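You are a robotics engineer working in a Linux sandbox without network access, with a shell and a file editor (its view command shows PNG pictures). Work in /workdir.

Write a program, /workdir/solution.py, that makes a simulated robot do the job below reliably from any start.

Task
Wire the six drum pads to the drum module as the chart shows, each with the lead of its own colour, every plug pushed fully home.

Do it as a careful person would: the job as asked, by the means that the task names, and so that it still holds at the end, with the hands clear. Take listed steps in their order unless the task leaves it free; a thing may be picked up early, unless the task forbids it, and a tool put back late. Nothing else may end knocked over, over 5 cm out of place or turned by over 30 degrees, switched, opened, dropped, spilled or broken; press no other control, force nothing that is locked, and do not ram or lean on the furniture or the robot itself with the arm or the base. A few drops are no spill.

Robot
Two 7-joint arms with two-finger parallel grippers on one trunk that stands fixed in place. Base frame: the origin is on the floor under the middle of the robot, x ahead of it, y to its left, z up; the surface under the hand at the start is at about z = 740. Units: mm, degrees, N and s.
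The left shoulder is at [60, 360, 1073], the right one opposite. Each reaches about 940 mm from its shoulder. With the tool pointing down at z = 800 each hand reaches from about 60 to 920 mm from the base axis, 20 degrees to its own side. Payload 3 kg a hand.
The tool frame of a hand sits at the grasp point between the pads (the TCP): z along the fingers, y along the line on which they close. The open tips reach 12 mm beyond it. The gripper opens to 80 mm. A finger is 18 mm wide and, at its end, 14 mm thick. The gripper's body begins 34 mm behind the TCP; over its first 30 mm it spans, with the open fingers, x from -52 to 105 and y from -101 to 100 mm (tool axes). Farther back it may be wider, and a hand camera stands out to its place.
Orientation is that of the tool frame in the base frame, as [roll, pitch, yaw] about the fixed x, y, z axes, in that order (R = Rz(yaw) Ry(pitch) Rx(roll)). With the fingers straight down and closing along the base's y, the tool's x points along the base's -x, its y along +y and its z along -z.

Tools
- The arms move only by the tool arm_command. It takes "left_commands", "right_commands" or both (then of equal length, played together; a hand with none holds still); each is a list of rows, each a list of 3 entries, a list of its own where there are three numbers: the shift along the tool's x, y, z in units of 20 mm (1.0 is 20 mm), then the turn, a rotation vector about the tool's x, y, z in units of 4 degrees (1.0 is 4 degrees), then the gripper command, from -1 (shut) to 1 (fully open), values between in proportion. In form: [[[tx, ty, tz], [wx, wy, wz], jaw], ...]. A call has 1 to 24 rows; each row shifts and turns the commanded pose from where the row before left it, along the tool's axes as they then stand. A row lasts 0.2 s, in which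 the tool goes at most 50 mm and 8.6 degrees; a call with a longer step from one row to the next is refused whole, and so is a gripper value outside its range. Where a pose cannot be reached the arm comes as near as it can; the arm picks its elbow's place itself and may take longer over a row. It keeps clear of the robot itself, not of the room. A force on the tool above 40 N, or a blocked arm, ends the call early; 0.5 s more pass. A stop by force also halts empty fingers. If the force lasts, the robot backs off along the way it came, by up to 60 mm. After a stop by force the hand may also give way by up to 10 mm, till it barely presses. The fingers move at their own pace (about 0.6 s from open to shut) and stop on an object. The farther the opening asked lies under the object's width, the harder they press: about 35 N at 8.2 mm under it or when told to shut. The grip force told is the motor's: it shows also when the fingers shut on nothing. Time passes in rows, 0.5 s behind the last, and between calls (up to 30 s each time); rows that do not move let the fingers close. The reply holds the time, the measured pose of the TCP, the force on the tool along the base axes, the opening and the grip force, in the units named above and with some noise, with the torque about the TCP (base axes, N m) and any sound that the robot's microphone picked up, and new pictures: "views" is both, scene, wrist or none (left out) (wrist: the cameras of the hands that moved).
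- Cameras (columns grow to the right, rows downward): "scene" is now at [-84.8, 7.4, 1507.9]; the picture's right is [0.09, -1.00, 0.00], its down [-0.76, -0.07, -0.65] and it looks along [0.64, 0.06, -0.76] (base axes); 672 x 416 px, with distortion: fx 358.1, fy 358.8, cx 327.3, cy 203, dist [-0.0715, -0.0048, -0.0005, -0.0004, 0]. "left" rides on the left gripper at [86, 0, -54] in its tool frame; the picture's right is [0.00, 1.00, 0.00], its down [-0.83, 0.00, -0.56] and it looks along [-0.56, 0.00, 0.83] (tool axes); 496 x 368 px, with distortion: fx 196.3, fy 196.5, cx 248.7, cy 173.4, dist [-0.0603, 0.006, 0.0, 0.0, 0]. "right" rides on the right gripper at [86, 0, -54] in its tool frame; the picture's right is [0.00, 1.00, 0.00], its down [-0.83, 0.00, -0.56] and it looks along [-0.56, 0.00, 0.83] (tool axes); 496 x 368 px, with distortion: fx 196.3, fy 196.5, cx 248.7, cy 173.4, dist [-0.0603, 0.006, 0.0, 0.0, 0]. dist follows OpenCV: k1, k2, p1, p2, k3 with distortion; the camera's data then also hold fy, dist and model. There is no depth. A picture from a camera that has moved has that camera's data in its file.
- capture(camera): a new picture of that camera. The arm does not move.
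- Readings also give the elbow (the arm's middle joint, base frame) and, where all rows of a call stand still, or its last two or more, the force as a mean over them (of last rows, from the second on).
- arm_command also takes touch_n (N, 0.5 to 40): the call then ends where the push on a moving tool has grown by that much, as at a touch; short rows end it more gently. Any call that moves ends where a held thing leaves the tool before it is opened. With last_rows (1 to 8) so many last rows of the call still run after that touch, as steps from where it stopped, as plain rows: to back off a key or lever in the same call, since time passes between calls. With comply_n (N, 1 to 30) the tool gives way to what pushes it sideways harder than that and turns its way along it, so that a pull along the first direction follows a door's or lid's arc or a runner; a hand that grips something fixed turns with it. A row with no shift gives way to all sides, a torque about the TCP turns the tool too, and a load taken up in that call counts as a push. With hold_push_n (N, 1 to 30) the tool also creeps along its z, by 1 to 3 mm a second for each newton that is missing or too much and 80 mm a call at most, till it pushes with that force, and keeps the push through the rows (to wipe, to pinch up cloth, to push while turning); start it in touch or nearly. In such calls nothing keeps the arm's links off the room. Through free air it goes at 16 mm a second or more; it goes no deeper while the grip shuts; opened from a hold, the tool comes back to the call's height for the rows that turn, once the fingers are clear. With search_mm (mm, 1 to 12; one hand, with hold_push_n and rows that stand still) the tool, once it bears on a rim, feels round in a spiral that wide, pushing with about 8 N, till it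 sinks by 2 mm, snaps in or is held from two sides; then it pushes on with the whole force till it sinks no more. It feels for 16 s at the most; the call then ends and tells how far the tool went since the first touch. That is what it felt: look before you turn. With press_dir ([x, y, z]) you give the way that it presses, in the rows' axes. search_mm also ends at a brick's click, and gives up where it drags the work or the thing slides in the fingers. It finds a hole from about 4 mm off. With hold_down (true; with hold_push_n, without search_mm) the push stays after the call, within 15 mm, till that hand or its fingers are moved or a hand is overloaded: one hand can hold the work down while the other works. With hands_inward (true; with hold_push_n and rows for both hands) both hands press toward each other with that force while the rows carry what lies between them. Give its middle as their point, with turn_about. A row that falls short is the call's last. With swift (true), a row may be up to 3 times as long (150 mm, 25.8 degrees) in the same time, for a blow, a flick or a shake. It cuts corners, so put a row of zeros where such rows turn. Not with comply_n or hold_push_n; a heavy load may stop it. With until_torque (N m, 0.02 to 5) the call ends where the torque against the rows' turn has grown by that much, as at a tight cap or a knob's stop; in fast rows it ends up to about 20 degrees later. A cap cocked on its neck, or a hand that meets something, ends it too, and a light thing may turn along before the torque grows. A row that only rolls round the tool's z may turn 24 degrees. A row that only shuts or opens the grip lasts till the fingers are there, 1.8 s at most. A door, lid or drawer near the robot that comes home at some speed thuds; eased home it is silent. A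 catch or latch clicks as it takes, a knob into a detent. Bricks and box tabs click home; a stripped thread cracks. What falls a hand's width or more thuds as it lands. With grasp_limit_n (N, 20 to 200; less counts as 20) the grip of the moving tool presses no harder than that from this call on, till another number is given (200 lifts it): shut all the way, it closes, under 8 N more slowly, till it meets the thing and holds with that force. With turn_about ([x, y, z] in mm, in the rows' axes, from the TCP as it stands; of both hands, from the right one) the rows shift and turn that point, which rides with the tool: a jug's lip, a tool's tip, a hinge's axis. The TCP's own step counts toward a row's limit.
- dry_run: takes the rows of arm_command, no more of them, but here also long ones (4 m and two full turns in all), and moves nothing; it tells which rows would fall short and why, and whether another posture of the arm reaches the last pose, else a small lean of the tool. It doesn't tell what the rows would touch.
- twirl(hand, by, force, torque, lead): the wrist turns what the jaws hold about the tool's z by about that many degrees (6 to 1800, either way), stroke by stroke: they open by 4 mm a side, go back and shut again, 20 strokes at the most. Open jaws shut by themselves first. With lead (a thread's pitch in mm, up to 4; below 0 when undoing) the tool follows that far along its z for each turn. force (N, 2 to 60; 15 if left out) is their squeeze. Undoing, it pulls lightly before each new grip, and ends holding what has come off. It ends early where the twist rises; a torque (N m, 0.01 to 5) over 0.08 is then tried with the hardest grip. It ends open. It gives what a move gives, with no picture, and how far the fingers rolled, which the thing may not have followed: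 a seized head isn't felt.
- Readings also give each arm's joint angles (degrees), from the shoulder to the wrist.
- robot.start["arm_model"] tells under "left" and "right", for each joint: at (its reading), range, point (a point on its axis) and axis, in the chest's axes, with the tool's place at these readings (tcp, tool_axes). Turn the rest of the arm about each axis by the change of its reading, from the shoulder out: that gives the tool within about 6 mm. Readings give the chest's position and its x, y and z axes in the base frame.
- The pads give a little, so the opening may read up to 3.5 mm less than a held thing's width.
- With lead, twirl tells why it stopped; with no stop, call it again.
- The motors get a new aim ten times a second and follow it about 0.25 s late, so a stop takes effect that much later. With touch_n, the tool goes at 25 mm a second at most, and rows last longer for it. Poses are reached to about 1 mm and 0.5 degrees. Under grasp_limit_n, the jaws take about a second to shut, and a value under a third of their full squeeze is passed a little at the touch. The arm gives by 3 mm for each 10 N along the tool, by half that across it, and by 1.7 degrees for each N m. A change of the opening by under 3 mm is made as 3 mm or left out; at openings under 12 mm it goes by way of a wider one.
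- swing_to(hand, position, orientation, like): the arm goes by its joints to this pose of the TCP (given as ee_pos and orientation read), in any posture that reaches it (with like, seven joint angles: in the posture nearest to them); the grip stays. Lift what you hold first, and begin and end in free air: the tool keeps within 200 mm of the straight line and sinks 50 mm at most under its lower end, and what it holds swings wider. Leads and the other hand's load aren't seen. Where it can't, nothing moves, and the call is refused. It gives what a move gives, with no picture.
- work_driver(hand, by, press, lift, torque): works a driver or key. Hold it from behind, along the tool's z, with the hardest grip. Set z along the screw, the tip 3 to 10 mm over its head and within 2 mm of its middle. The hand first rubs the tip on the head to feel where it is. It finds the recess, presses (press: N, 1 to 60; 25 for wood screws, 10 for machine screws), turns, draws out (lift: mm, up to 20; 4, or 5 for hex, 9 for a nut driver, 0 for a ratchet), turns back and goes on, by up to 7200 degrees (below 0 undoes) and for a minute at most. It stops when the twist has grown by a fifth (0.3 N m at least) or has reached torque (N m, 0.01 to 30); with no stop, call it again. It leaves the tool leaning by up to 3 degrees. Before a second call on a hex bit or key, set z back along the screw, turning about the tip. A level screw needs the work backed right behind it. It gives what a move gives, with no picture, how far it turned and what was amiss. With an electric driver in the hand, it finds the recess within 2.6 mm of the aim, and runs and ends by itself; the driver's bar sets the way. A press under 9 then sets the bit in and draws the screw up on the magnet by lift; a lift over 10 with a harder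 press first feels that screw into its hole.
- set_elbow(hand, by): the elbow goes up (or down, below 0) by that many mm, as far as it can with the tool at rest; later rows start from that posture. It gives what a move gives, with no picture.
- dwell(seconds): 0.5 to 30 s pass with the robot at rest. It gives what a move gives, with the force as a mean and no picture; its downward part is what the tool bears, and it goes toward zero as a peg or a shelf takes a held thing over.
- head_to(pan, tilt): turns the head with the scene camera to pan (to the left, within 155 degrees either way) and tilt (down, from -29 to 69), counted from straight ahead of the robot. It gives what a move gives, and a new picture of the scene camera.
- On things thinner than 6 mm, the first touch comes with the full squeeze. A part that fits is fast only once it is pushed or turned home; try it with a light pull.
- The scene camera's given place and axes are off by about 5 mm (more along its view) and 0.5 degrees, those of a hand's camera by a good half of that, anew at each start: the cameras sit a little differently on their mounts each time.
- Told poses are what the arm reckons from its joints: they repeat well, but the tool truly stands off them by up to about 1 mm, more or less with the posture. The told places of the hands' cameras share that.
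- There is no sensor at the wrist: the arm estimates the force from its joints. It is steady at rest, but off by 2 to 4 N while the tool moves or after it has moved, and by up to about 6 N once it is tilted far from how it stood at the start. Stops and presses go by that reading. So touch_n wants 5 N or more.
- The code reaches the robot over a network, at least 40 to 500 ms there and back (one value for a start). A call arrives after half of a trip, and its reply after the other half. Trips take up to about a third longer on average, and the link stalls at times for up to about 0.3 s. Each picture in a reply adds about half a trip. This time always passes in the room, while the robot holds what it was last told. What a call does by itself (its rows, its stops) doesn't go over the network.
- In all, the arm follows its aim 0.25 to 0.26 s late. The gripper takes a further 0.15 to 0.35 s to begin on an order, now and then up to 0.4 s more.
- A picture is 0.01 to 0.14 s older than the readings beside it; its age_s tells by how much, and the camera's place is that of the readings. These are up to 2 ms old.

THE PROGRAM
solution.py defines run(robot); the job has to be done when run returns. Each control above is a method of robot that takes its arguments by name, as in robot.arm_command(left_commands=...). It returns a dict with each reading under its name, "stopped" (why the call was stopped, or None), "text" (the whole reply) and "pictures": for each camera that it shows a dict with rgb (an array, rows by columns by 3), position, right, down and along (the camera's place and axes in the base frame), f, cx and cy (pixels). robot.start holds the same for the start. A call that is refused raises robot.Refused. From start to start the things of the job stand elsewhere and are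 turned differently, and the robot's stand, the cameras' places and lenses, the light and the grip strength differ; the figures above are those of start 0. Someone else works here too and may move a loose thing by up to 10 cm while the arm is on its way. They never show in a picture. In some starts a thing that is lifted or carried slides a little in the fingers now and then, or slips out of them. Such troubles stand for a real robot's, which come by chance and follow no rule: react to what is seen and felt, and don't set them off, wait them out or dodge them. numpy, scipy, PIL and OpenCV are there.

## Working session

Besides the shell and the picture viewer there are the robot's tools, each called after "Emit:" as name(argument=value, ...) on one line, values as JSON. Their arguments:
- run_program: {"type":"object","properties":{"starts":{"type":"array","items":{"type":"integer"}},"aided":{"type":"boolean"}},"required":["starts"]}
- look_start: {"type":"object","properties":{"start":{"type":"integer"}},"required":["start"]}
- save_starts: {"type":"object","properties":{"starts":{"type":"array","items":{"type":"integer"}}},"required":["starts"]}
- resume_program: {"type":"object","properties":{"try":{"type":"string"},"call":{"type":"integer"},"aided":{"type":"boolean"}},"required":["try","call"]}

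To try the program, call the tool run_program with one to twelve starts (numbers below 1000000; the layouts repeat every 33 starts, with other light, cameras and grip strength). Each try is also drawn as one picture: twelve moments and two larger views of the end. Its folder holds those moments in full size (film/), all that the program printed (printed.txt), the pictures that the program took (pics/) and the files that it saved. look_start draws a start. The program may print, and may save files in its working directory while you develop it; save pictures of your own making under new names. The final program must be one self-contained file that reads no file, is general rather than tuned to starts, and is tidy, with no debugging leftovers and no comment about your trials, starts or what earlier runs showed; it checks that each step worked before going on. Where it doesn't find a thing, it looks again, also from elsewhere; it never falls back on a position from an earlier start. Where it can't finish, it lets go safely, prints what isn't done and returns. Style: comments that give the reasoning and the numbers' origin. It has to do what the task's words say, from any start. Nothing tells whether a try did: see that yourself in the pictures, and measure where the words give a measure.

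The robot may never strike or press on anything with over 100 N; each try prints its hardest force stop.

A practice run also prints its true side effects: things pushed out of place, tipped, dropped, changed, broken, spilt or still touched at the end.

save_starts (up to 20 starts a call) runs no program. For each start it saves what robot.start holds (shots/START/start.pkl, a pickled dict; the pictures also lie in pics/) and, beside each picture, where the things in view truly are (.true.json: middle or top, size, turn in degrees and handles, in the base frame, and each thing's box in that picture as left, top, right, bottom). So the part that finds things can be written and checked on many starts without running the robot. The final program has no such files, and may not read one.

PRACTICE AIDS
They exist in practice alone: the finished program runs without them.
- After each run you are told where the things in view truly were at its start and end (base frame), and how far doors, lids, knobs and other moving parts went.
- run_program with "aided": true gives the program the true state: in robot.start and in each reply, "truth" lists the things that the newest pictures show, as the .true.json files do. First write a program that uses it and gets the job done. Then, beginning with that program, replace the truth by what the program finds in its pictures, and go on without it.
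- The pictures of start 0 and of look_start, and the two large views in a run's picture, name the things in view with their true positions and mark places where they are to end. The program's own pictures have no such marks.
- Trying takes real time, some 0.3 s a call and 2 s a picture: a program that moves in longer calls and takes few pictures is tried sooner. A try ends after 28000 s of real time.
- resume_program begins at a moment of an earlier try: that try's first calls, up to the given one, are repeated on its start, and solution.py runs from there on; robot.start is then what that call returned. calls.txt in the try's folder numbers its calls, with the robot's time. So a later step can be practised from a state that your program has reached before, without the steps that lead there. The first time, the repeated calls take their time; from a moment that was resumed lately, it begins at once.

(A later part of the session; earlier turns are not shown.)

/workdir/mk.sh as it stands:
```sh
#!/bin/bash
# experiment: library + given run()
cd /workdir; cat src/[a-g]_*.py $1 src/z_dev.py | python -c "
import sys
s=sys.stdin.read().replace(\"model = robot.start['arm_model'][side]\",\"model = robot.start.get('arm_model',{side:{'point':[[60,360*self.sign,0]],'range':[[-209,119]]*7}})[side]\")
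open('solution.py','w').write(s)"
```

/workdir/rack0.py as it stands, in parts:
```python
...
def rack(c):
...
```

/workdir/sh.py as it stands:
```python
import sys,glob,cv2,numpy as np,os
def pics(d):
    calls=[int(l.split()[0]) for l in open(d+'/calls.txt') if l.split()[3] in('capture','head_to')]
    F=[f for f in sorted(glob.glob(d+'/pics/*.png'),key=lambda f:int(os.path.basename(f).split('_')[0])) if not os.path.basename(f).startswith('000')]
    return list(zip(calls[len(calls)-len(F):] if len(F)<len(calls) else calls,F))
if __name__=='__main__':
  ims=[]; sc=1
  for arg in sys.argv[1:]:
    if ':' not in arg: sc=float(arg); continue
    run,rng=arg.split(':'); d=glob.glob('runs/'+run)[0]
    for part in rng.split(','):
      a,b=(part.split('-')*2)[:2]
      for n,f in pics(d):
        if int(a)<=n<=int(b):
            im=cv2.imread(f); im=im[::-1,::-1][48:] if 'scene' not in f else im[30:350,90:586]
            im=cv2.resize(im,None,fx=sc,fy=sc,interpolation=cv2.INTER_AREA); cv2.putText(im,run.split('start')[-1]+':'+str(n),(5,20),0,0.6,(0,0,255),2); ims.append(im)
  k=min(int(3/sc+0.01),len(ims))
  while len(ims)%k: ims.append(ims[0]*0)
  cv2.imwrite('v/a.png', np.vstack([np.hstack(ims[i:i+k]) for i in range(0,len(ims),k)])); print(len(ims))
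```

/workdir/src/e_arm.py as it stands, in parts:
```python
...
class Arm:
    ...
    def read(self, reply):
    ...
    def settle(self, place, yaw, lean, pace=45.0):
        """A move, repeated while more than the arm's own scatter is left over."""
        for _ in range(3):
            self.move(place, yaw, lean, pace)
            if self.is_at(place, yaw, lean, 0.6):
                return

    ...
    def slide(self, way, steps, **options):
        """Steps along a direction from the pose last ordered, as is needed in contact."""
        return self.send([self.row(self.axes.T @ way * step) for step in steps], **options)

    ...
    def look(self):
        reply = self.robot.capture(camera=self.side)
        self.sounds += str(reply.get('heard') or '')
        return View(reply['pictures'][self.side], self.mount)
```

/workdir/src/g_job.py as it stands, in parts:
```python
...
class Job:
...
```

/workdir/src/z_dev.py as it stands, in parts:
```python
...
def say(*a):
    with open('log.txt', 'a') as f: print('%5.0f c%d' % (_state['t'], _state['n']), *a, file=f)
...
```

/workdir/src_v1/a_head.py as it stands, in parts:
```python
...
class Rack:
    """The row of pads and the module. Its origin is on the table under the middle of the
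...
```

```bash
cd /workdir && cut -c1-170 runs/017_start0/log.txt | head -90
```

```text
    6 c3 swung [-24.2, -25.6, 0.2, 148.1, 0.0, 57.5, -24.1] [ 0.  -0.9 -0.1]
   30 c15 right rack [619.6  84.3 739.9] -0.11381109192594177 [ 0.3  1.7 -4.4 -0.  -0.2 -0.1] 0.08322072584473972
   33 c17 swung [24.8, 16.3, 7.7, 112.0, 9.0, 69.2, 28.0] [-0.2  0.2  0.1]
   39 c20 swung [-24.2, -25.7, 0.2, 148.1, 0.1, 57.6, -24.3] [0.2 0.  0.5]
   52 c30 left rack [619.5  85.9 740.7] 0.05474829910420216 [-0.4  2.8  2.7  0.1 -0.3 -0. ] 0.06556620144644398
   59 c34 swung [-24.3, -25.6, 0.3, 148.1, 0.2, 57.7, -23.9] [-0.3 -0.2  0. ]
   64 c36 swung [22.6, 14.6, 8.2, 114.3, 8.6, 68.8, 26.8] [0.  0.2 0.4]
   64 c37 blue -280.0 [(array([  77., -153.]), 76, 0.72, 3.7), (array([  36., -163.]), 75, 0.58, 5.6)]
   68 c39 close [  35.4 -162.1] 76 0.85 ends turned -90.0 lean 16.0 tips 8.1 0.0 0.0 cost 5.1
   76 c42 touch True early 0.0 [-0.4  0.8  0.9]
   78 c44 gap 30.7
   87 c51 ready [-1.4  1.9 -1.3] [20.5, 26.7, -2.8, 129.6, 38.7, 24.0, 72.6] 
   90 c52 fed [ 1.3 -0.4 -0.2] [-2.4 -0.3 -2.2]
  102 c53 searched [14.6 -1.   9.5] [-1.2  0.2 -1.5]
  109 c58 socket -280.0 out 20.1 side 0.6 heading -0.1 score 0.89
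  114 c62 regrip 13.0 [ 1.   1.9 -1. ]
  118 c64   push 0.0 [31.9  0.6 40. ] [-11.2  -2.7   1. ] 13.0  
  120 c65   push 2.0 [31.6  0.5 40.4] [-16.7  -1.2   1.5] 13.0  
  122 c66   push 4.0 [31.3  0.4 40.5] [-15.9  -1.4  -1.8] 13.0  
  125 c67   push -2.0 [28.7  0.1 38.2] [-16.7  -2.6  -0.2] 13.0  
  127 c68   push 0.0 [20.6  0.5 39.4] [-9.3 -2.  -0.9] 13.0  
  129 c69   push 2.0 [18.2  0.5 39.9] [-17.4  -2.2  -0.2] 13.0 snap 
  134 c73 SEATED blue -280.0 attempt 1
  136 c75 blue -90.0 [(array([  82., -174.]), 78, 0.73, 3.6)]
  140 c77 close [  81.4 -173. ] 78 0.88 ends turned -90.0 lean 0.0 tips 10.7 0.0 0.0 cost 3.5
  148 c81 touch True early 0.1 [-0.9 -1.6 -1. ]
  150 c83 gap 30.7
  158 c89 ready [ 0.9 -0.8 -2. ] [33.7, 35.4, 0.7, 115.3, 28.1, 23.7, 99.2] 
  161 c90 fed [ 5.5  0.8 -0.3] [ 0.6  0.4 -2.1]
  169 c96 socket -90.0 out 25.2 side -2.6 heading 3.5 score 0.93
  175 c101 regrip 13.0 [ 1.2  0.  -0.8]
  179 c103   push 0.0 [38.7  0.2 40.3] [-16.1  -4.9   2. ] 13.3  
  181 c104   push 2.0 [31.5  0.6 42.3] [-13.6  -5.    4. ] 13.3  
  183 c105   push 4.0 [28.5  0.6 42.9] [-19.   -5.8   5.7] 13.3  
  186 c106   push 6.0 [18.9  0.5 43.7] [-8.2 -2.2 -0.8] 13.3 snap 
  190 c110 SEATED blue -90.0 attempt 1
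  196 c113 swung [-24.5, -25.7, 0.6, 148.2, 0.1, 57.4, -24.1] [0.3 0.2 0.3]
  200 c115 swung [10.8, 4.3, 3.1, 127.9, 5.1, 67.1, 11.3] [-0.2 -0.2  0.2]
  200 c116 red 390.0 [(array([83., 39.]), -92, 0.81, 3.7), (array([41., 37.]), -92, 0.66, 5.0)]
  204 c118 close [40.3 38.1] -92 0.88 ends turned 90.0 lean 0.0 tips 10.7 0.0 -3.0 cost 4.3
  212 c122 touch True early -1.2 [-1.5 -1.5  0.9]
  214 c124 gap 30.7
  222 c129 ready [-1.  -2.2  0.9] [6.9, 26.8, -17.1, 131.4, 18.8, 23.8, 64.6] 
  224 c130 fed [ 1.2 -0.5 -0.9] [-0.4 -2.9 -1.7]
  232 c131 searched [12.1 -1.9  7.4] [ 0.2 -1.1 -0.5]
  238 c136 socket 390.0 out 25.0 side 8.1 heading -10.1 score 0.91
  244 c140 regrip 13.0 [-2.1 -2.4 -0.7]
  247 c142   push 0.0 [43.1 -0.1 39.7] [-17.6  -5.4   2.5] 13.0  
  250 c143   push 2.0 [42.5  0.  40.3] [-16.   -4.6  -0.3] 13.0  
  252 c144   push 4.0 [41.7  0.1 41.7] [-14.6  -6.1  -3.4] 13.0  
  255 c145   push -2.0 [42.1  0.  39.4] [-17.2  -6.7   5.2] 13.0  
  257 c146   push -4.0 [42.4  0.  38.9] [-18.6  -5.3   7.8] 13.0  
  261 c147   push 6.0 [36.1 -0.2 44.7] [-16.7  -5.8   1.7] 13.0  
  263 c148   push 8.0 [29.2 -0.3 46.1] [-16.4  -5.4   3.1] 13.0  
  265 c149   push 6.0 [29.2 -0.3 45.6] [-16.3  -5.7   3.3] 13.0  
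  267 c150   push 4.0 [29.4 -0.2 45.3] [-18.9  -5.6   6.9] 13.0  
  269 c151   push 2.0 [29.6 -0.4 45. ] [-17.4  -4.8   8.2] 13.0  
  273 c154 SETBACK red 390.0: the plug did not snap home
  275 c156 socket 390.0 out 10.9 side 0.2 heading -0.5 score 0.79
  281 c161 regrip 13.0 [-1.9 -2.3 -0.7]
  285 c163   push 0.0 [27.1 -0.6 40. ] [-11.5  -4.9   0.8] 13.0  
  287 c164   push 2.0 [23.  -0.8 40.3] [-13.9  -3.    1. ] 13.0  
  289 c165   push 4.0 [22.6 -0.8 40.3] [-16.2  -4.4   0. ] 13.0  
  291 c166   push 6.0 [22.3 -0.7 40.1] [-17.7  -5.2  -1.7] 13.0  
  294 c167   push 0.0 [19.1 -0.5 38.6] [-16.9  -5.7   1.2] 13.0 snap 
  299 c171 SEATED red 390.0 attempt 2
  302 c173 red 54.0 [(array([75., 54.]), -94, 0.81, 3.6)]
  305 c175 close [74.7 56. ] -94 0.89 ends turned 90.0 lean 0.0 tips 10.7 0.0 0.0 cost 3.3
  312 c178 touch True early -1.3 [-0.9 -1.2  1.8]
  314 c180 gap 30.7
  321 c185 ready [-0.2 -1.1  1.2] [20.3, 28.6, 2.6, 127.0, 33.0, 22.3, 82.3] 
  324 c186 fed [ 0.1 -0.6 -1.1] [-1.1 -1.3 -0.4]
  334 c187 searched [11.4 -3.8 -0.1] [-2.6 -0.5 -1.8]
  341 c193 socket 54.0 out 16.9 side 0.4 heading 0.1 score 0.85
  348 c198 regrip 13.0 [-1.  -2.8 -0.3]
  352 c200   push 0.0 [29.9 -0.4 40. ] [-15.2  -2.4   3.3] 12.8  
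  354 c201   push 2.0 [29.3 -0.7 40.5] [-16.5  -3.4   1.3] 12.8  
  356 c202   push 4.0 [28.9 -0.6 40.4] [-18.   -3.8   0.8] 12.8  
  359 c203   push -2.0 [27.  -0.6 38.5] [-19.4  -3.    3.6] 12.8  
  361 c204   push -4.0 [26.8 -0.6 38.2] [-17.2  -2.2   6. ] 12.8  
  365 c205   push 6.0 [22.7 -0.6 39.4] [-17.5  -2.5  -1.9] 13.0  
  367 c206   push 4.0 [17.6 -0.4 38.7] [-15.9  -4.7  -1.7] 13.0 snap 
  372 c210 SEATED red 54.0 attempt 1
  376 c212 swung [-23.6, -25.6, -0.3, 148.0, -0.3, 57.6, -23.6] [ 0.3 -0.3  0.5]
  382 c214 swung [24.9, 14.6, 5.7, 114.3, 9.4, 68.9, 25.9] [-0.1 -0.   0.1]
  382 c215 orange -390.0 [(array([ 122., -120.]), 74, 0.62, 5.0), (array([ 165., -121.]), 81, 0.48, 4.3)]
  387 c217 close [ 121.7 -118.9] 75 0.6 ends turned -90.0 lean 0.0 tips 10.7 0.0 0.0 cost 3.8
  395 c222 touch True early 5.0 [2.4 1.6 2.7]
  397 c224 gap 20.6
  397 c224 SETBACK orange -390.0: the fingers closed to 21 mm, which is not the barrel
```

```bash
cd /workdir && cat > shr.py <<'EOF'
# crops of the 'ready' pictures with the following log lines
import sys,glob,re,cv2,numpy as np
from sh import pics
kind=sys.argv[2]; ims=[]
for d in sorted(glob.glob('runs/'+sys.argv[1])):
    P=dict(pics(d)); L=open(d+'/log.txt').read().splitlines(); k=None
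    for i,l in enumerate(L):
        if ' close ' in l: k='ends' if ' ends ' in l else 'sides'
        if ' ready ' in l and k==kind:
            n=int(l.split()[1][1:]); im=cv2.imread(P[n])[::-1,::-1]
            im=im[85:185,130:366] if kind=='ends' else im[70:200,188:306]
            im=cv2.resize(im,None,fx=1.3,fy=1.3,interpolation=cv2.INTER_CUBIC)
            nxt=L[i+2] if 'searched' in L[i+2] else L[i+1]
            t=' '.join('%.0f'%float(x) for x in re.search(r'\[(.*?)\]',nxt).group(1).split())
            cv2.putText(im,d.split('start')[-1]+':%d %s'%(n,('S ' if 'searched' in nxt else '')+t),(2,im.shape[0]-5),0,0.45,(0,255,255),1); ims.append(im)
k=5 if kind=='ends' else 10
while len(ims)%k: ims.append(ims[0]*0)
cv2.imwrite('v/a.png', np.vstack([np.hstack(ims[i:i+k]) for i in range(0,len(ims),k)])); print(len(ims))
EOF
python shr.py '017_*' ends
```

```text
25
```

View /workdir/v/a.png

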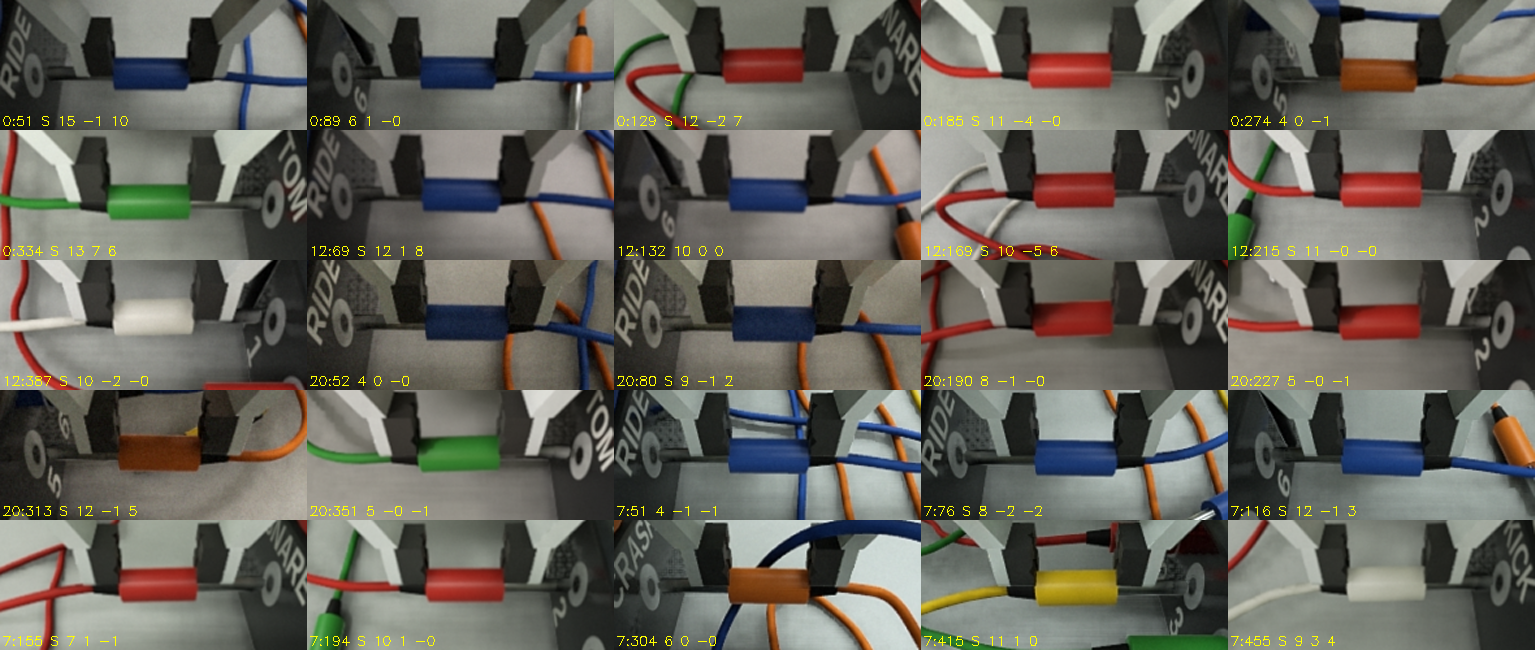

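```bash
cd /workdir && cat > exC.py <<'EOF'

def run(robot):
    job = Job(robot)
    arm = job.arms[1]; rack = arm.rack = Rack(619.6, 84.3, 739.9, -0.114); arm.mount = np.array([0.3, 1.7, -4.4, 0, -0.2, -0.1])
    arm.opening = 20.0
    p0, yaw, lean = arm.place.copy(), rack.yaw - 90, -14.0
    say(p0, arm.yaw, arm.lean)
    arm.look()
    for dy, dz in [(0, 0), (0, 1), (0, 2), (0, 3), (0, 4), (0, -1), (0, -2), (1, 1.5), (2, 1.5), (3, 1.5), (-1, 1.5), (-2, 1.5), (-3, 1.5), (0, 0)]:
        arm.settle(p0 + (3, dy, dz), yaw, lean, pace=5)
        a = arm.place - p0
        t = arm.slide(rack.inward, [1.0] * 19, touch_n=12)
        say((dy, dz), a, '->', arm.place - p0 - (6, 0, 0), arm.force, arm.gap, bool(t))
        arm.slide(-rack.inward, [(arm.place[0] - p0[0] - 2) / 4] * 4 + [0])
    arm.settle(p0, yaw, lean, pace=5)
    arm.look()
EOF
./mk.sh exC.py
```

```text
(no output)
```

Emit:
resume_program(try="runs/017_start0", call=51)

```text
start 0: the program ran to its end; ended at 195 s after 59 calls; force stops 0; side effects: none; picture: runs/018_start0/film.png
truly, at the start (base frame, mm): red lead middle [564.0, 294.0, 743.0]; red plug middle [537.0, 114.0, 747.0], turned 158.0 degrees; red plug middle [579.0, 113.0, 747.0], turned 171.0 degrees; white lead middle [395.0, 317.0, 743.0]; white plug middle [374.0, 136.0, 747.0], turned 7.0 degrees; white plug middle [416.0, 136.0, 747.0], turned 175.0 degrees; green lead middle [500.0, 415.0, 743.0]; green plug middle [451.0, 250.0, 747.0], turned -24.0 degrees; green plug middle [489.0, 232.0, 747.0], turned 151.0 degrees; yellow lead middle [406.0, -218.0, 744.0]; yellow plug middle [358.0, -43.0, 747.0], turned 174.0 degrees; yellow plug middle [404.0, -36.0, 747.0], turned 14.0 degrees; blue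 lead middle [525.0, -238.0, 743.0]; blue plug middle [545.0, -58.0, 747.0], turned -6.0 degrees; blue plug middle [586.0, -67.0, 747.0], turned 164.0 degrees; orange lead middle [450.0, -203.0, 743.0]
truly, at the end (base frame, mm): red lead middle [564.0, 294.0, 743.0]; red plug middle [537.0, 114.0, 747.0], turned 158.0 degrees; red plug middle [579.0, 113.0, 747.0], turned 171.0 degrees; white lead middle [395.0, 317.0, 743.0]; white plug middle [374.0, 136.0, 747.0], turned 7.0 degrees; white plug middle [416.0, 136.0, 747.0], turned 175.0 degrees; green lead middle [500.0, 415.0, 743.0]; green plug middle [451.0, 250.0, 747.0], turned -24.0 degrees; green plug middle [489.0, 232.0, 747.0], turned 151.0 degrees; yellow lead middle [406.0, -218.0, 744.0]; yellow plug middle [358.0, -43.0, 747.0], turned 174.0 degrees; yellow plug middle [404.0, -36.0, 747.0], turned 14.0 degrees; blue lead middle [501.0, -265.0, 745.0]; blue plug middle [540.0, -80.0, 747.0], turned -7.0 degrees; blue plug middle [591.0, -193.0, 771.0], turned 64.0 degrees; orange lead middle [450.0, -203.0, 743.0]
```

```bash
cd /workdir && cut -c1-200 runs/018_start0/log.txt; ls runs/018_start0/pics; python - <<'EOF'
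import cv2,glob,numpy as np
F=sorted(glob.glob('/workdir/runs/018_start0/pics/*right.png'))[-2:]
cv2.imwrite('/workdir/v/a.png',np.vstack([cv2.resize(cv2.imread(f)[::-1,::-1][100:170,130:330],None,fx=5,fy=5,interpolation=cv2.INTER_CUBIC) for f in F]))
EOF
```

```text
    0 c0 [ 568.5 -199.1  792.7] -90.2 -14.200000000000003
   95 c5 (0, 0) [ 3.5 -0.4 -0.6] -> [ 9.7 -0.2 -1.2] [-2.3  1.4 -1.2] 30.7 True
  103 c10 (0, 1) [2.4 0.5 0.6] -> [10.2  0.1  0.2] [-2.9 -2.1 -1. ] 30.7 True
  111 c14 (0, 2) [ 2.8 -0.5  2.1] -> [10.7  0.2  1.1] [-2.3  1.3 -2. ] 30.7 True
  119 c18 (0, 3) [ 2.6 -0.2  3.1] -> [11.3  0.4  2.4] [-2.3 -0.7 -1.3] 30.7 True
  124 c21 (0, 4) [2.5 0.3 4.1] -> [ 7.9 -0.8  4.2] [-2.  -0.5 -2.1] 20.0 True
  132 c25 (0, -1) [ 2.9 -0.3 -0.9] -> [15.1 -0.5 -1.3] [-3.  -0.8 -0.8] 19.7 False
  138 c29 (0, -2) [ 2.7 -0.1 -1.6] -> [-1.4  0.6 -1.4] [ 2.1 -0.2  1.2] 20.3 True
  147 c34 (1, 1.5) [3.  1.7 1.9] -> [15.8  1.4  1.5] [-1.6 -2.1 -2.5] 20.0 False
  154 c37 (2, 1.5) [2.5 2.1 1.2] -> [15.6  2.2  1.1] [-1.1 -1.1 -2.2] 20.0 False
  162 c42 (3, 1.5) [3.2 2.4 2.2] -> [15.7  2.6  1.7] [-1.7  0.4 -2.9] 20.0 False
  169 c45 (-1, 1.5) [ 3.  -1.3  1.7] -> [16.  -1.5  1.5] [-1.5  0.5 -1.1] 20.0 False
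  178 c50 (-2, 1.5) [ 3.6 -1.8  1.1] -> [16.3 -2.2  1.4] [-1.9 -0.1 -1.1] 20.0 False
  185 c53 (-3, 1.5) [ 3.  -3.1  1.9] -> [16.  -2.8  1.8] [-1.6 -0.4 -1.5] 20.0 False
  192 c56 (0, 0) [ 3.  -0.3  0.2] -> [15.7 -0.6 -0.2] [-1.7  0.7 -0.1] 20.0 False
065_right.json
065_right.png
066_right.json
066_right.png
137_right.json
137_right.png
```

View /workdir/v/a.png

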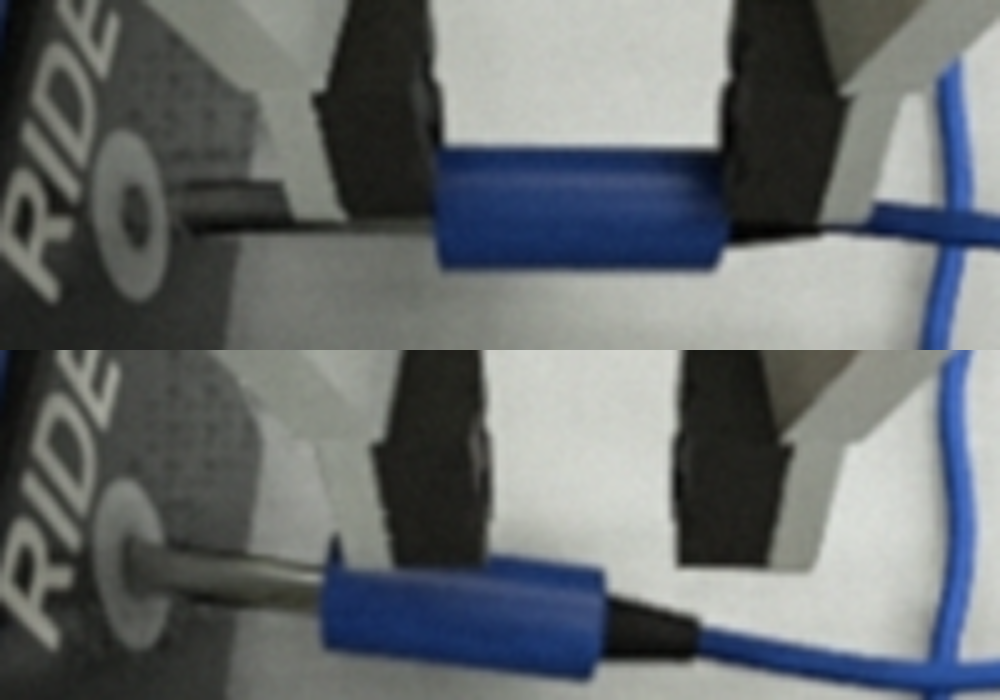

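```bash
cd /workdir && cat > st.py <<'EOF'
# one line per grip
import sys,glob,re
for d in sorted(glob.glob('runs/'+sys.argv[1])):
    out=''
    for l in open(d+'/log.txt'):
        w=l.split()
        if len(w)<3: continue
        v=lambda: ' '.join(re.search(r'\[(.*?)\]',l).group(1).split())
        if w[2]=='close':
            m=re.search(r'\] (\S+) (\S+) (\w+) turned (\S+) lean (\S+) tips (\S+) (\S+) (\S+) cost (\S+)',l).groups()
            out+='\n%s:%s %s h%s s%s %s%+d L%d t%s c%s'%(d.split('start')[-1],w[1],','.join('%.0f'%float(x) for x in v().split()),m[0],m[1],m[2][0],float(m[3]),float(m[4]),m[5],m[8])
        elif w[2]=='touch': out+=' e'+w[5]
        elif w[2]=='gap': out+=' g'+w[3]
        elif w[2] in('fed','searched'): out+=' %s[%s]'%(w[2][0].upper(),v())
        elif w[2]=='socket' and 'SEATED' not in out[-3:] and not out.endswith('OK'): out+=' (out%s h%s)'%(w[5],w[9])
        elif w[2]=='push': out+=' %s'%w[3].replace('.0','')
        elif w[2]=='SEATED': out+=' OK'
        elif w[2]=='SETBACK': out+=' !'+l.split(': ',1)[1].strip()[:28]
    print('\n'.join(x for x in out.splitlines() if len(sys.argv)<3 or re.search(sys.argv[2],x)))
EOF
python st.py '017_*'
```

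```text
0:c39 35,-162 h76 s0.85 e-90 L16 t8.1 c5.1 e0.0 g30.7 F[1.3 -0.4 -0.2] S[14.6 -1. 9.5] (out20.1 h-0.1) 0 2 4 -2 0 2 OK
0:c77 81,-173 h78 s0.88 e-90 L0 t10.7 c3.5 e0.1 g30.7 F[5.5 0.8 -0.3] (out25.2 h3.5) 0 2 4 6 OK
0:c118 40,38 h-92 s0.88 e+90 L0 t10.7 c4.3 e-1.2 g30.7 F[1.2 -0.5 -0.9] S[12.1 -1.9 7.4] (out25.0 h-10.1) 0 2 4 -2 -4 6 8 6 4 2 !the plug did not snap home (out10.9 h-0.5) 0 2 4 6 0 OK
0:c175 75,56 h-94 s0.89 e+90 L0 t10.7 c3.3 e-1.3 g30.7 F[0.1 -0.6 -1.1] S[11.4 -3.8 -0.1] (out16.9 h0.1) 0 2 4 -2 -4 6 4 OK
0:c217 122,-119 h75 s0.6 e-90 L0 t10.7 c3.8 e5.0 g20.6 !the fingers closed to 21 mm,
0:c229 124,-121 h77 s0.87 s+0 L0 t0.6 c1.6 e10.5 !the fingers came down on som
0:c239 124,-120 h78 s0.85 s+0 L0 t0.6 c4.9 e4.6 g13.0 F[12.9 -0.1 -0.2] 0 2 0 OK
0:c262 176,-120 h82 s0.61 e-90 L0 t10.7 c4.9 e1.3 g30.7 F[4.1 0.2 -0.6] !the plug did not find its so
0:c288 105,-15 h42 s0.79 s+0 L0 t0.6 c1.1 e-0.4 g13.3 F[9.6 0.3 -0.8] 0 2 4 -2 -4 6 8 4 OK
0:c322 127,156 h-116 s0.94 e+90 L0 t10.7 c4.4 e-0.4 g30.7 F[3.4 -0.2 -0.8] S[13.1 6.6 5.9] (out19.1 h-1.1) 0 2 4 -2 -4 6 4 OK
0:c362 168,136 h-102 s0.9 s+0 L0 t0.6 c0.3 e-1.5 g13.0 F[0.5 -0.5 -0.8] S[16.5 -0.9 -0.1] 0 2 4 -2 0 OK
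0:c387 204,60 h-91 s0.75 s+0 L0 t0.6 c0.3 e-1.6 g13.0 F[8.8 -0.9 -0.7] 0 2 4 -2 -4 6 4 OK
0:c415 242,97 h-81 s0.79 s+0 L0 t0.6 c0.2 e-1.3 g13.0 F[6.7 -0.7 0.2] 0 2 4 -2 -4 6 4 OK
0:c446 215,-124 h101 s0.73 s+0 L0 t0.6 c0.3 e-0.5 g13.3 F[10.4 0.2 -0.3] 0 2 4 -2 0 OK
0:c472 271,-119 h83 s0.79 s+0 L0 t0.6 c0.6 e-0.5 g13.0 F[7.2 0.2 -0.] 0 2 4 -2 -4 6 4 OK

12:c40 23,-97 h76 s0.79 e-80 L16 t8.1 c16.2 e-0.2 g31.0
12:c58 101,-136 h78 s0.83 e-90 L0 t10.7 c4.2 e-0.5 g31.0 F[1.5 0.6 -0.6] S[12.4 1.1 8.3] (out21.1 h-3.0) 0 2 4 OK
12:c91 221,-176 h112 s0.87 s+0 L0 t0.6 c0.3 e-0.8 g13.3 F[4.1 0.5 0.] !the plug did not find its so
12:c114 117,-87 h64 s0.69 e-90 L0 t10.7 c5.4 e13.4 !the fingers came down on som
12:c122 105,-92 h58 s0.72 e-90 L0 t10.7 c8.9 e-0.6 g31.0 F[10. 0.5 0.2] (out20.1 h0.6) 0 2 OK
12:c157 35,62 h-85 s0.88 e+90 L8 t9.4 c4.5 e-1.9 g31.0 F[0.5 0.1 -1.1] S[10.5 -5.2 5.8] (out-0.0 h-0.0) !the plug did not stay in its
12:c180 65,421 h24 s0.84 s+0 L8 t4.8 c8.7 e0.1 g13.0 F[10.1 -0.4 0.6] 0 2 0 OK
12:c203 73,68 h-90 s0.9 e+90 L0 t10.7 c3.6 e-1.5 g31.0 F[-1.1 -0.2 -0.] S[11.3 -0.3 -0.] (out19.9 h-2.4) 0 2 4 -2 0 2 4 -2 OK
12:c245 128,43 h-98 s0.86 s+0 L0 t0.6 c0.5 e-2.1 g13.1 F[9.9 0.1 -0.8] 0 2 4 2 OK
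12:c270 170,48 h-92 s0.9 s+0 L0 t0.6 c0.3 e-2.1 g13.3 F[8.9 -0. -0.1] 0 2 4 6 OK
12:c297 129,-76 h97 s0.62 s+0 L0 t0.6 c0.8 e-1.1 g13.1 F[1.7 0.4 -0.1] S[17.8 1. -0.1] 0 2 OK
12:c322 157,-118 h95 s0.81 s+0 L0 t0.6 c0.3 e-0.9 g13.1 F[3.2 0.1 -0.4] S[18.3 0.5 -0.1] 0 2 OK
12:c350 215,87 h-111 s0.75 s+0 L0 t0.6 c0.7 e-2.4 g13.1 F[11.4 0.2 -0.1] 0 2 4 2 OK
12:c375 287,170 h-122 s0.94 e+90 L0 t10.7 c3.0 e-1.5 g31.0 F[-1.1 -0.9 -0.3] S[10.3 -2.1 -0.5] (out21.0 h-1.2) 0 2 4 6 OK
12:c415 234,-48 h69 s0.77 s+0 L0 t0.6 c0.2 e-1.0 g13.3 F[9.5 0.9 -0.6] 0 2 OK
12:c436 274,-4 h62 s0.75 s+0 L0 t0.6 c2.3 e-1.0 g13.1 F[5.8 0.7 -0.1] 0 2 OK

20:c40 30,-136 h75 s0.78 e-90 L16 t8.1 c5.3 e-0.3 g30.9 F[3.8 0.2 -0.5] !the plug did not find its so
20:c66 79,-136 h78 s0.79 e-90 L0 t10.7 c8.7 e-0.4 g30.9 F[1.2 -0.2 -0.1] S[9.3 -0.7 1.7] (out20.0 h-0.0) 0 2 4 -2 -4 6 4 OK
20:c107 201,-185 h90 s0.68 s+0 L0 t0.6 c3.2 e-1.3 g13.6 F[-3. 1.1 3.8] S[3.3 -0.2 7.9] !the plug did not find its so
20:c133 65,-85 h29 s0.73 e-62 L8 t9.4 c20.8 e-3.2 g31.3 !stopped in row 2 (right hand
20:c146 59,-86 h2 s0.78 s+0 L8 t0.6 c6.6 e-0.9 g13.3 F[1.5 0.3 0.1] S[16.4 0.2 -0.5] 0 2 4 -2 -4 -6 0 OK
20:c177 35,73 h-88 s0.66 e+90 L8 t9.4 c5.5 e-1.1 g30.9 F[8.4 -0.8 -0.3] (out22.0 h3.4) 0 2 4 -2 -4 6 4 OK
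20:c216 96,257 h-78 s0.67 e+90 L0 t10.7 c4.0 e-0.5 g30.9 F[4.6 -0.5 -0.7] (out27.7 h-8.6) 0 -2 -4 2 4 -6 6 4 2 8 6 4 2 !the plug did not snap home (out23.2 h-0.8) 0 2 4 6 OK
20:c277 156,-23 h102 s0.52 s+0 L0 t0.6 c3.7 e-1.2 g13.3 F[9.1 -0.1 -0.6] 0 2 4 -2 0 OK
20:c303 114,-19 h102 s0.64 e-90 L0 t10.7 c4.0 e-0.7 g30.9 F[0.7 0.7 0.] S[11.8 -0.8 4.8] (out16.1 h-0.0) 0 2 0 OK
20:c339 129,151 h-71 s0.63 e+90 L0 t10.7 c4.4 e-0.5 g30.9 F[5.3 -0.4 -0.7] (out38.5 h-12.2) !the plug did not stay in its
20:c362 51,175 h-45 s0.63 e+70 L16 t8.1 c23.0 e0.8 g20.1 !the fingers closed to 20 mm,
20:c373 157,138 h-69 s0.54 s+0 L0 t4.8 c11.2 e-0.0 g12.9 F[2.5 0.5 -0.1] S[17. 0.4 0.7] 0 2 4 -2 0 OK
20:c399 39,165 h-59 s0.48 e+80 L16 t8.1 c17.7 e-1.8 g30.9 !stopped in row 3 (left hand) !the green plug lies out of r !the green plug lies out of r !the green plug lies out of r !the green plug lies out of r !the green plug lies out of r !the green plug lies out of r
20:c438 224,31 h-96 s0.6 s+0 L0 t0.6 c0.4 e-0.8 g13.6 F[2.8 -0.2 -0.5] S[19. -0.2 0.3] 0 2 4 6 0 OK
20:c463 266,36 h-94 s0.63 s+0 L0 t0.6 c0.3 e-0.9 g13.3 F[4.8 0.1 -0.9] 0 -2 -4 2 4 6 0 2 OK
20:c496 257,-31 h96 s0.62 s+0 L0 t0.6 c0.3 e-0.9 g13.3 F[9.4 0.1 -0.6] 0 2 4 OK
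20:c525 75,-89 h-132 s0.45 e+90 L16 t8.1 c9.8 e4.4 g20.7 !the fingers closed to 21 mm,
20:c538 72,-86 h18 s0.46 s+0 L8 t4.8 c15.0 e5.5 !the fingers came down on som
20:c547 71,-87 h20 s0.53 s+0 L8 t4.8 c17.7 e5.0 !the fingers came down on som
20:c557 71,-93 h8 s0.48 s+0 L0 t0.6 c9.7 e4.1 g12.9 !stopped in row 5 (right hand
20:c569 242,-105 h94 s0.53 s+0 L0 t0.6 c4.3 e-1.3 g13.6 F[9.4 0.3 -0.3] 0 2 4 2 OK

7:c40 38,-39 h101 s0.89 e-90 L16 t8.1 c5.1 e-0.1 g30.8 F[4. -1.1 -0.7] !the plug did not find its so
7:c64 95,-104 h84 s0.84 e-90 L0 t10.7 c8.3 e-0.2 g30.8 F[-1. -1. -0.7] S[7.7 -2. -1.6] (out20.1 h4.2) 0 2 4 -2 0 -2 OK
7:c104 130,-276 h26 s0.8 e-90 L0 t10.7 c4.3 e3.4 g30.8 F[1.7 -0.5 -0.8] S[11.5 -1.1 3.1] (out16.0 h-0.0) 0 2 4 -2 0 OK
7:c143 49,79 h-90 s0.89 e+90 L8 t9.4 c4.4 e-0.9 g30.8 F[-1.8 -0.4 -0.3] S[7.3 0.9 -1.2] (out21.1 h3.0) 0 2 4 -2 0 OK
7:c182 91,221 h-81 s0.87 e+90 L0 t10.7 c4.0 e-1.3 g30.8 F[-1.9 -0.6 -0.3] S[10.1 1.2 -0.1] (out24.9 h-4.8) 0 2 4 6 8 OK
7:c222 123,37 h-92 s0.83 s+0 L0 t0.6 c0.4 e-1.8 g13.1 F[2.5 0.3 -0.4] S[17. 0.1 0.1] 0 2 4 -2 0 OK
7:c251 165,37 h-91 s0.85 s+0 L0 t0.6 c0.3 e-1.8 g13.3 F[10.3 0.3 -0.1] 0 2 4 -2 0 OK
7:c281 124,-121 h102 s0.66 e-90 L0 t10.7 c4.2 e0.6 g19.8 !the fingers closed to 20 mm,
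7:c294 133,-119 h105 s0.6 e-90 L0 t10.7 c7.7 e-0.2 g30.8 F[6.1 0.1 -0.3] (out22.3 h-6.0) 0 2 4 -2 OK
7:c328 166,-133 h107 s0.84 s+0 L0 t0.6 c0.3 e-0.9 g13.1 F[7.9 -0.3 -0.7] 0 2 4 OK
7:c354 215,-97 h104 s0.83 s+0 L0 t0.6 c0.3 e-0.9 g13.0 F[13.3 -0.2 -0.1] 0 2 OK
7:c378 258,-93 h92 s0.86 s+0 L0 t0.6 c0.3 e-1.0 g13.1 F[4.4 0.1 -0.1] !the plug did not find its so
7:c403 131,24 h22 s0.72 e+90 L0 t10.7 c4.2 e3.4 g30.8 F[0.6 1. -0.6] S[11.3 1.1 0.2] (out17.0 h-0.0) 0 2 4 -2 0 OK
7:c445 229,80 h-76 s1.21 e+90 L0 t10.7 c3.5 e-1.4 g30.8 F[3. 0.1 -0.6] S[9.3 2.6 4.2] (out19.1 h1.2) 0 2 4 -2 0 OK
7:c480 279,60 h-73 s0.53 s+0 L0 t0.6 c1.8 e2.3 g13.0 F[-4.5 -0.1 -0.2] S[12.8 0.1 0.6] 0 2 OK
```

```bash
cd /workdir && python shr.py '017_*' sides
```

```text
30
```

View /workdir/v/a.png

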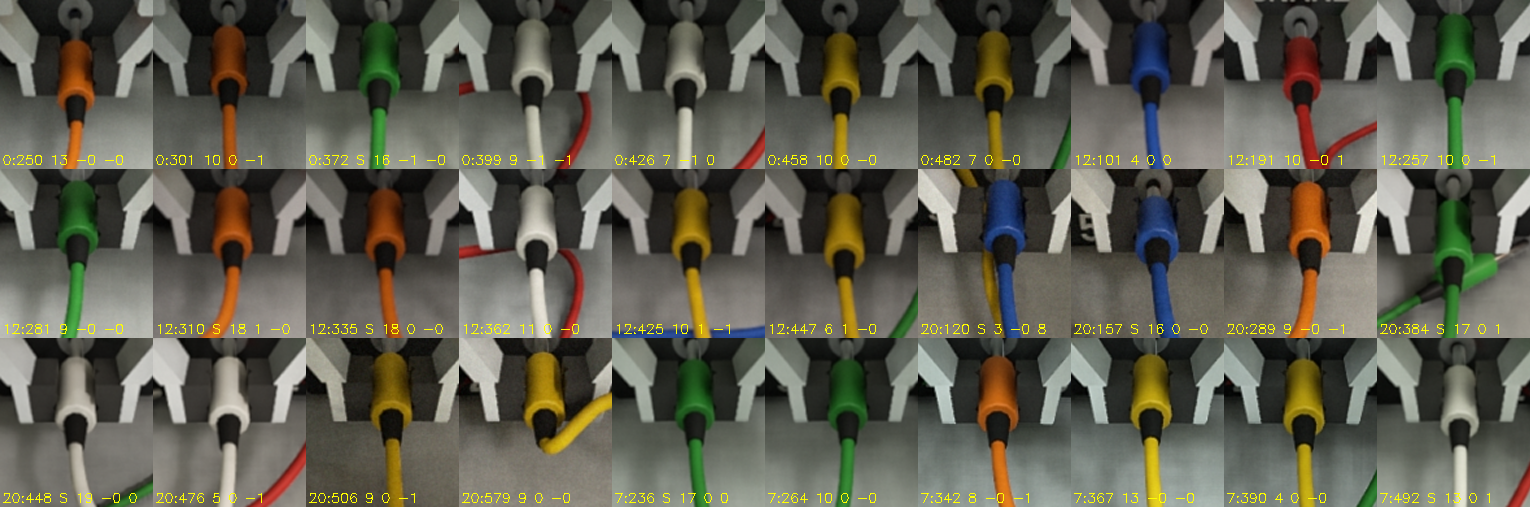

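```bash
cd /workdir && python sh.py '017_start20:52,64,105-107,120,131-133,337-339,351-362,397-399,414,523-525' 0.75
```

```text
20
```

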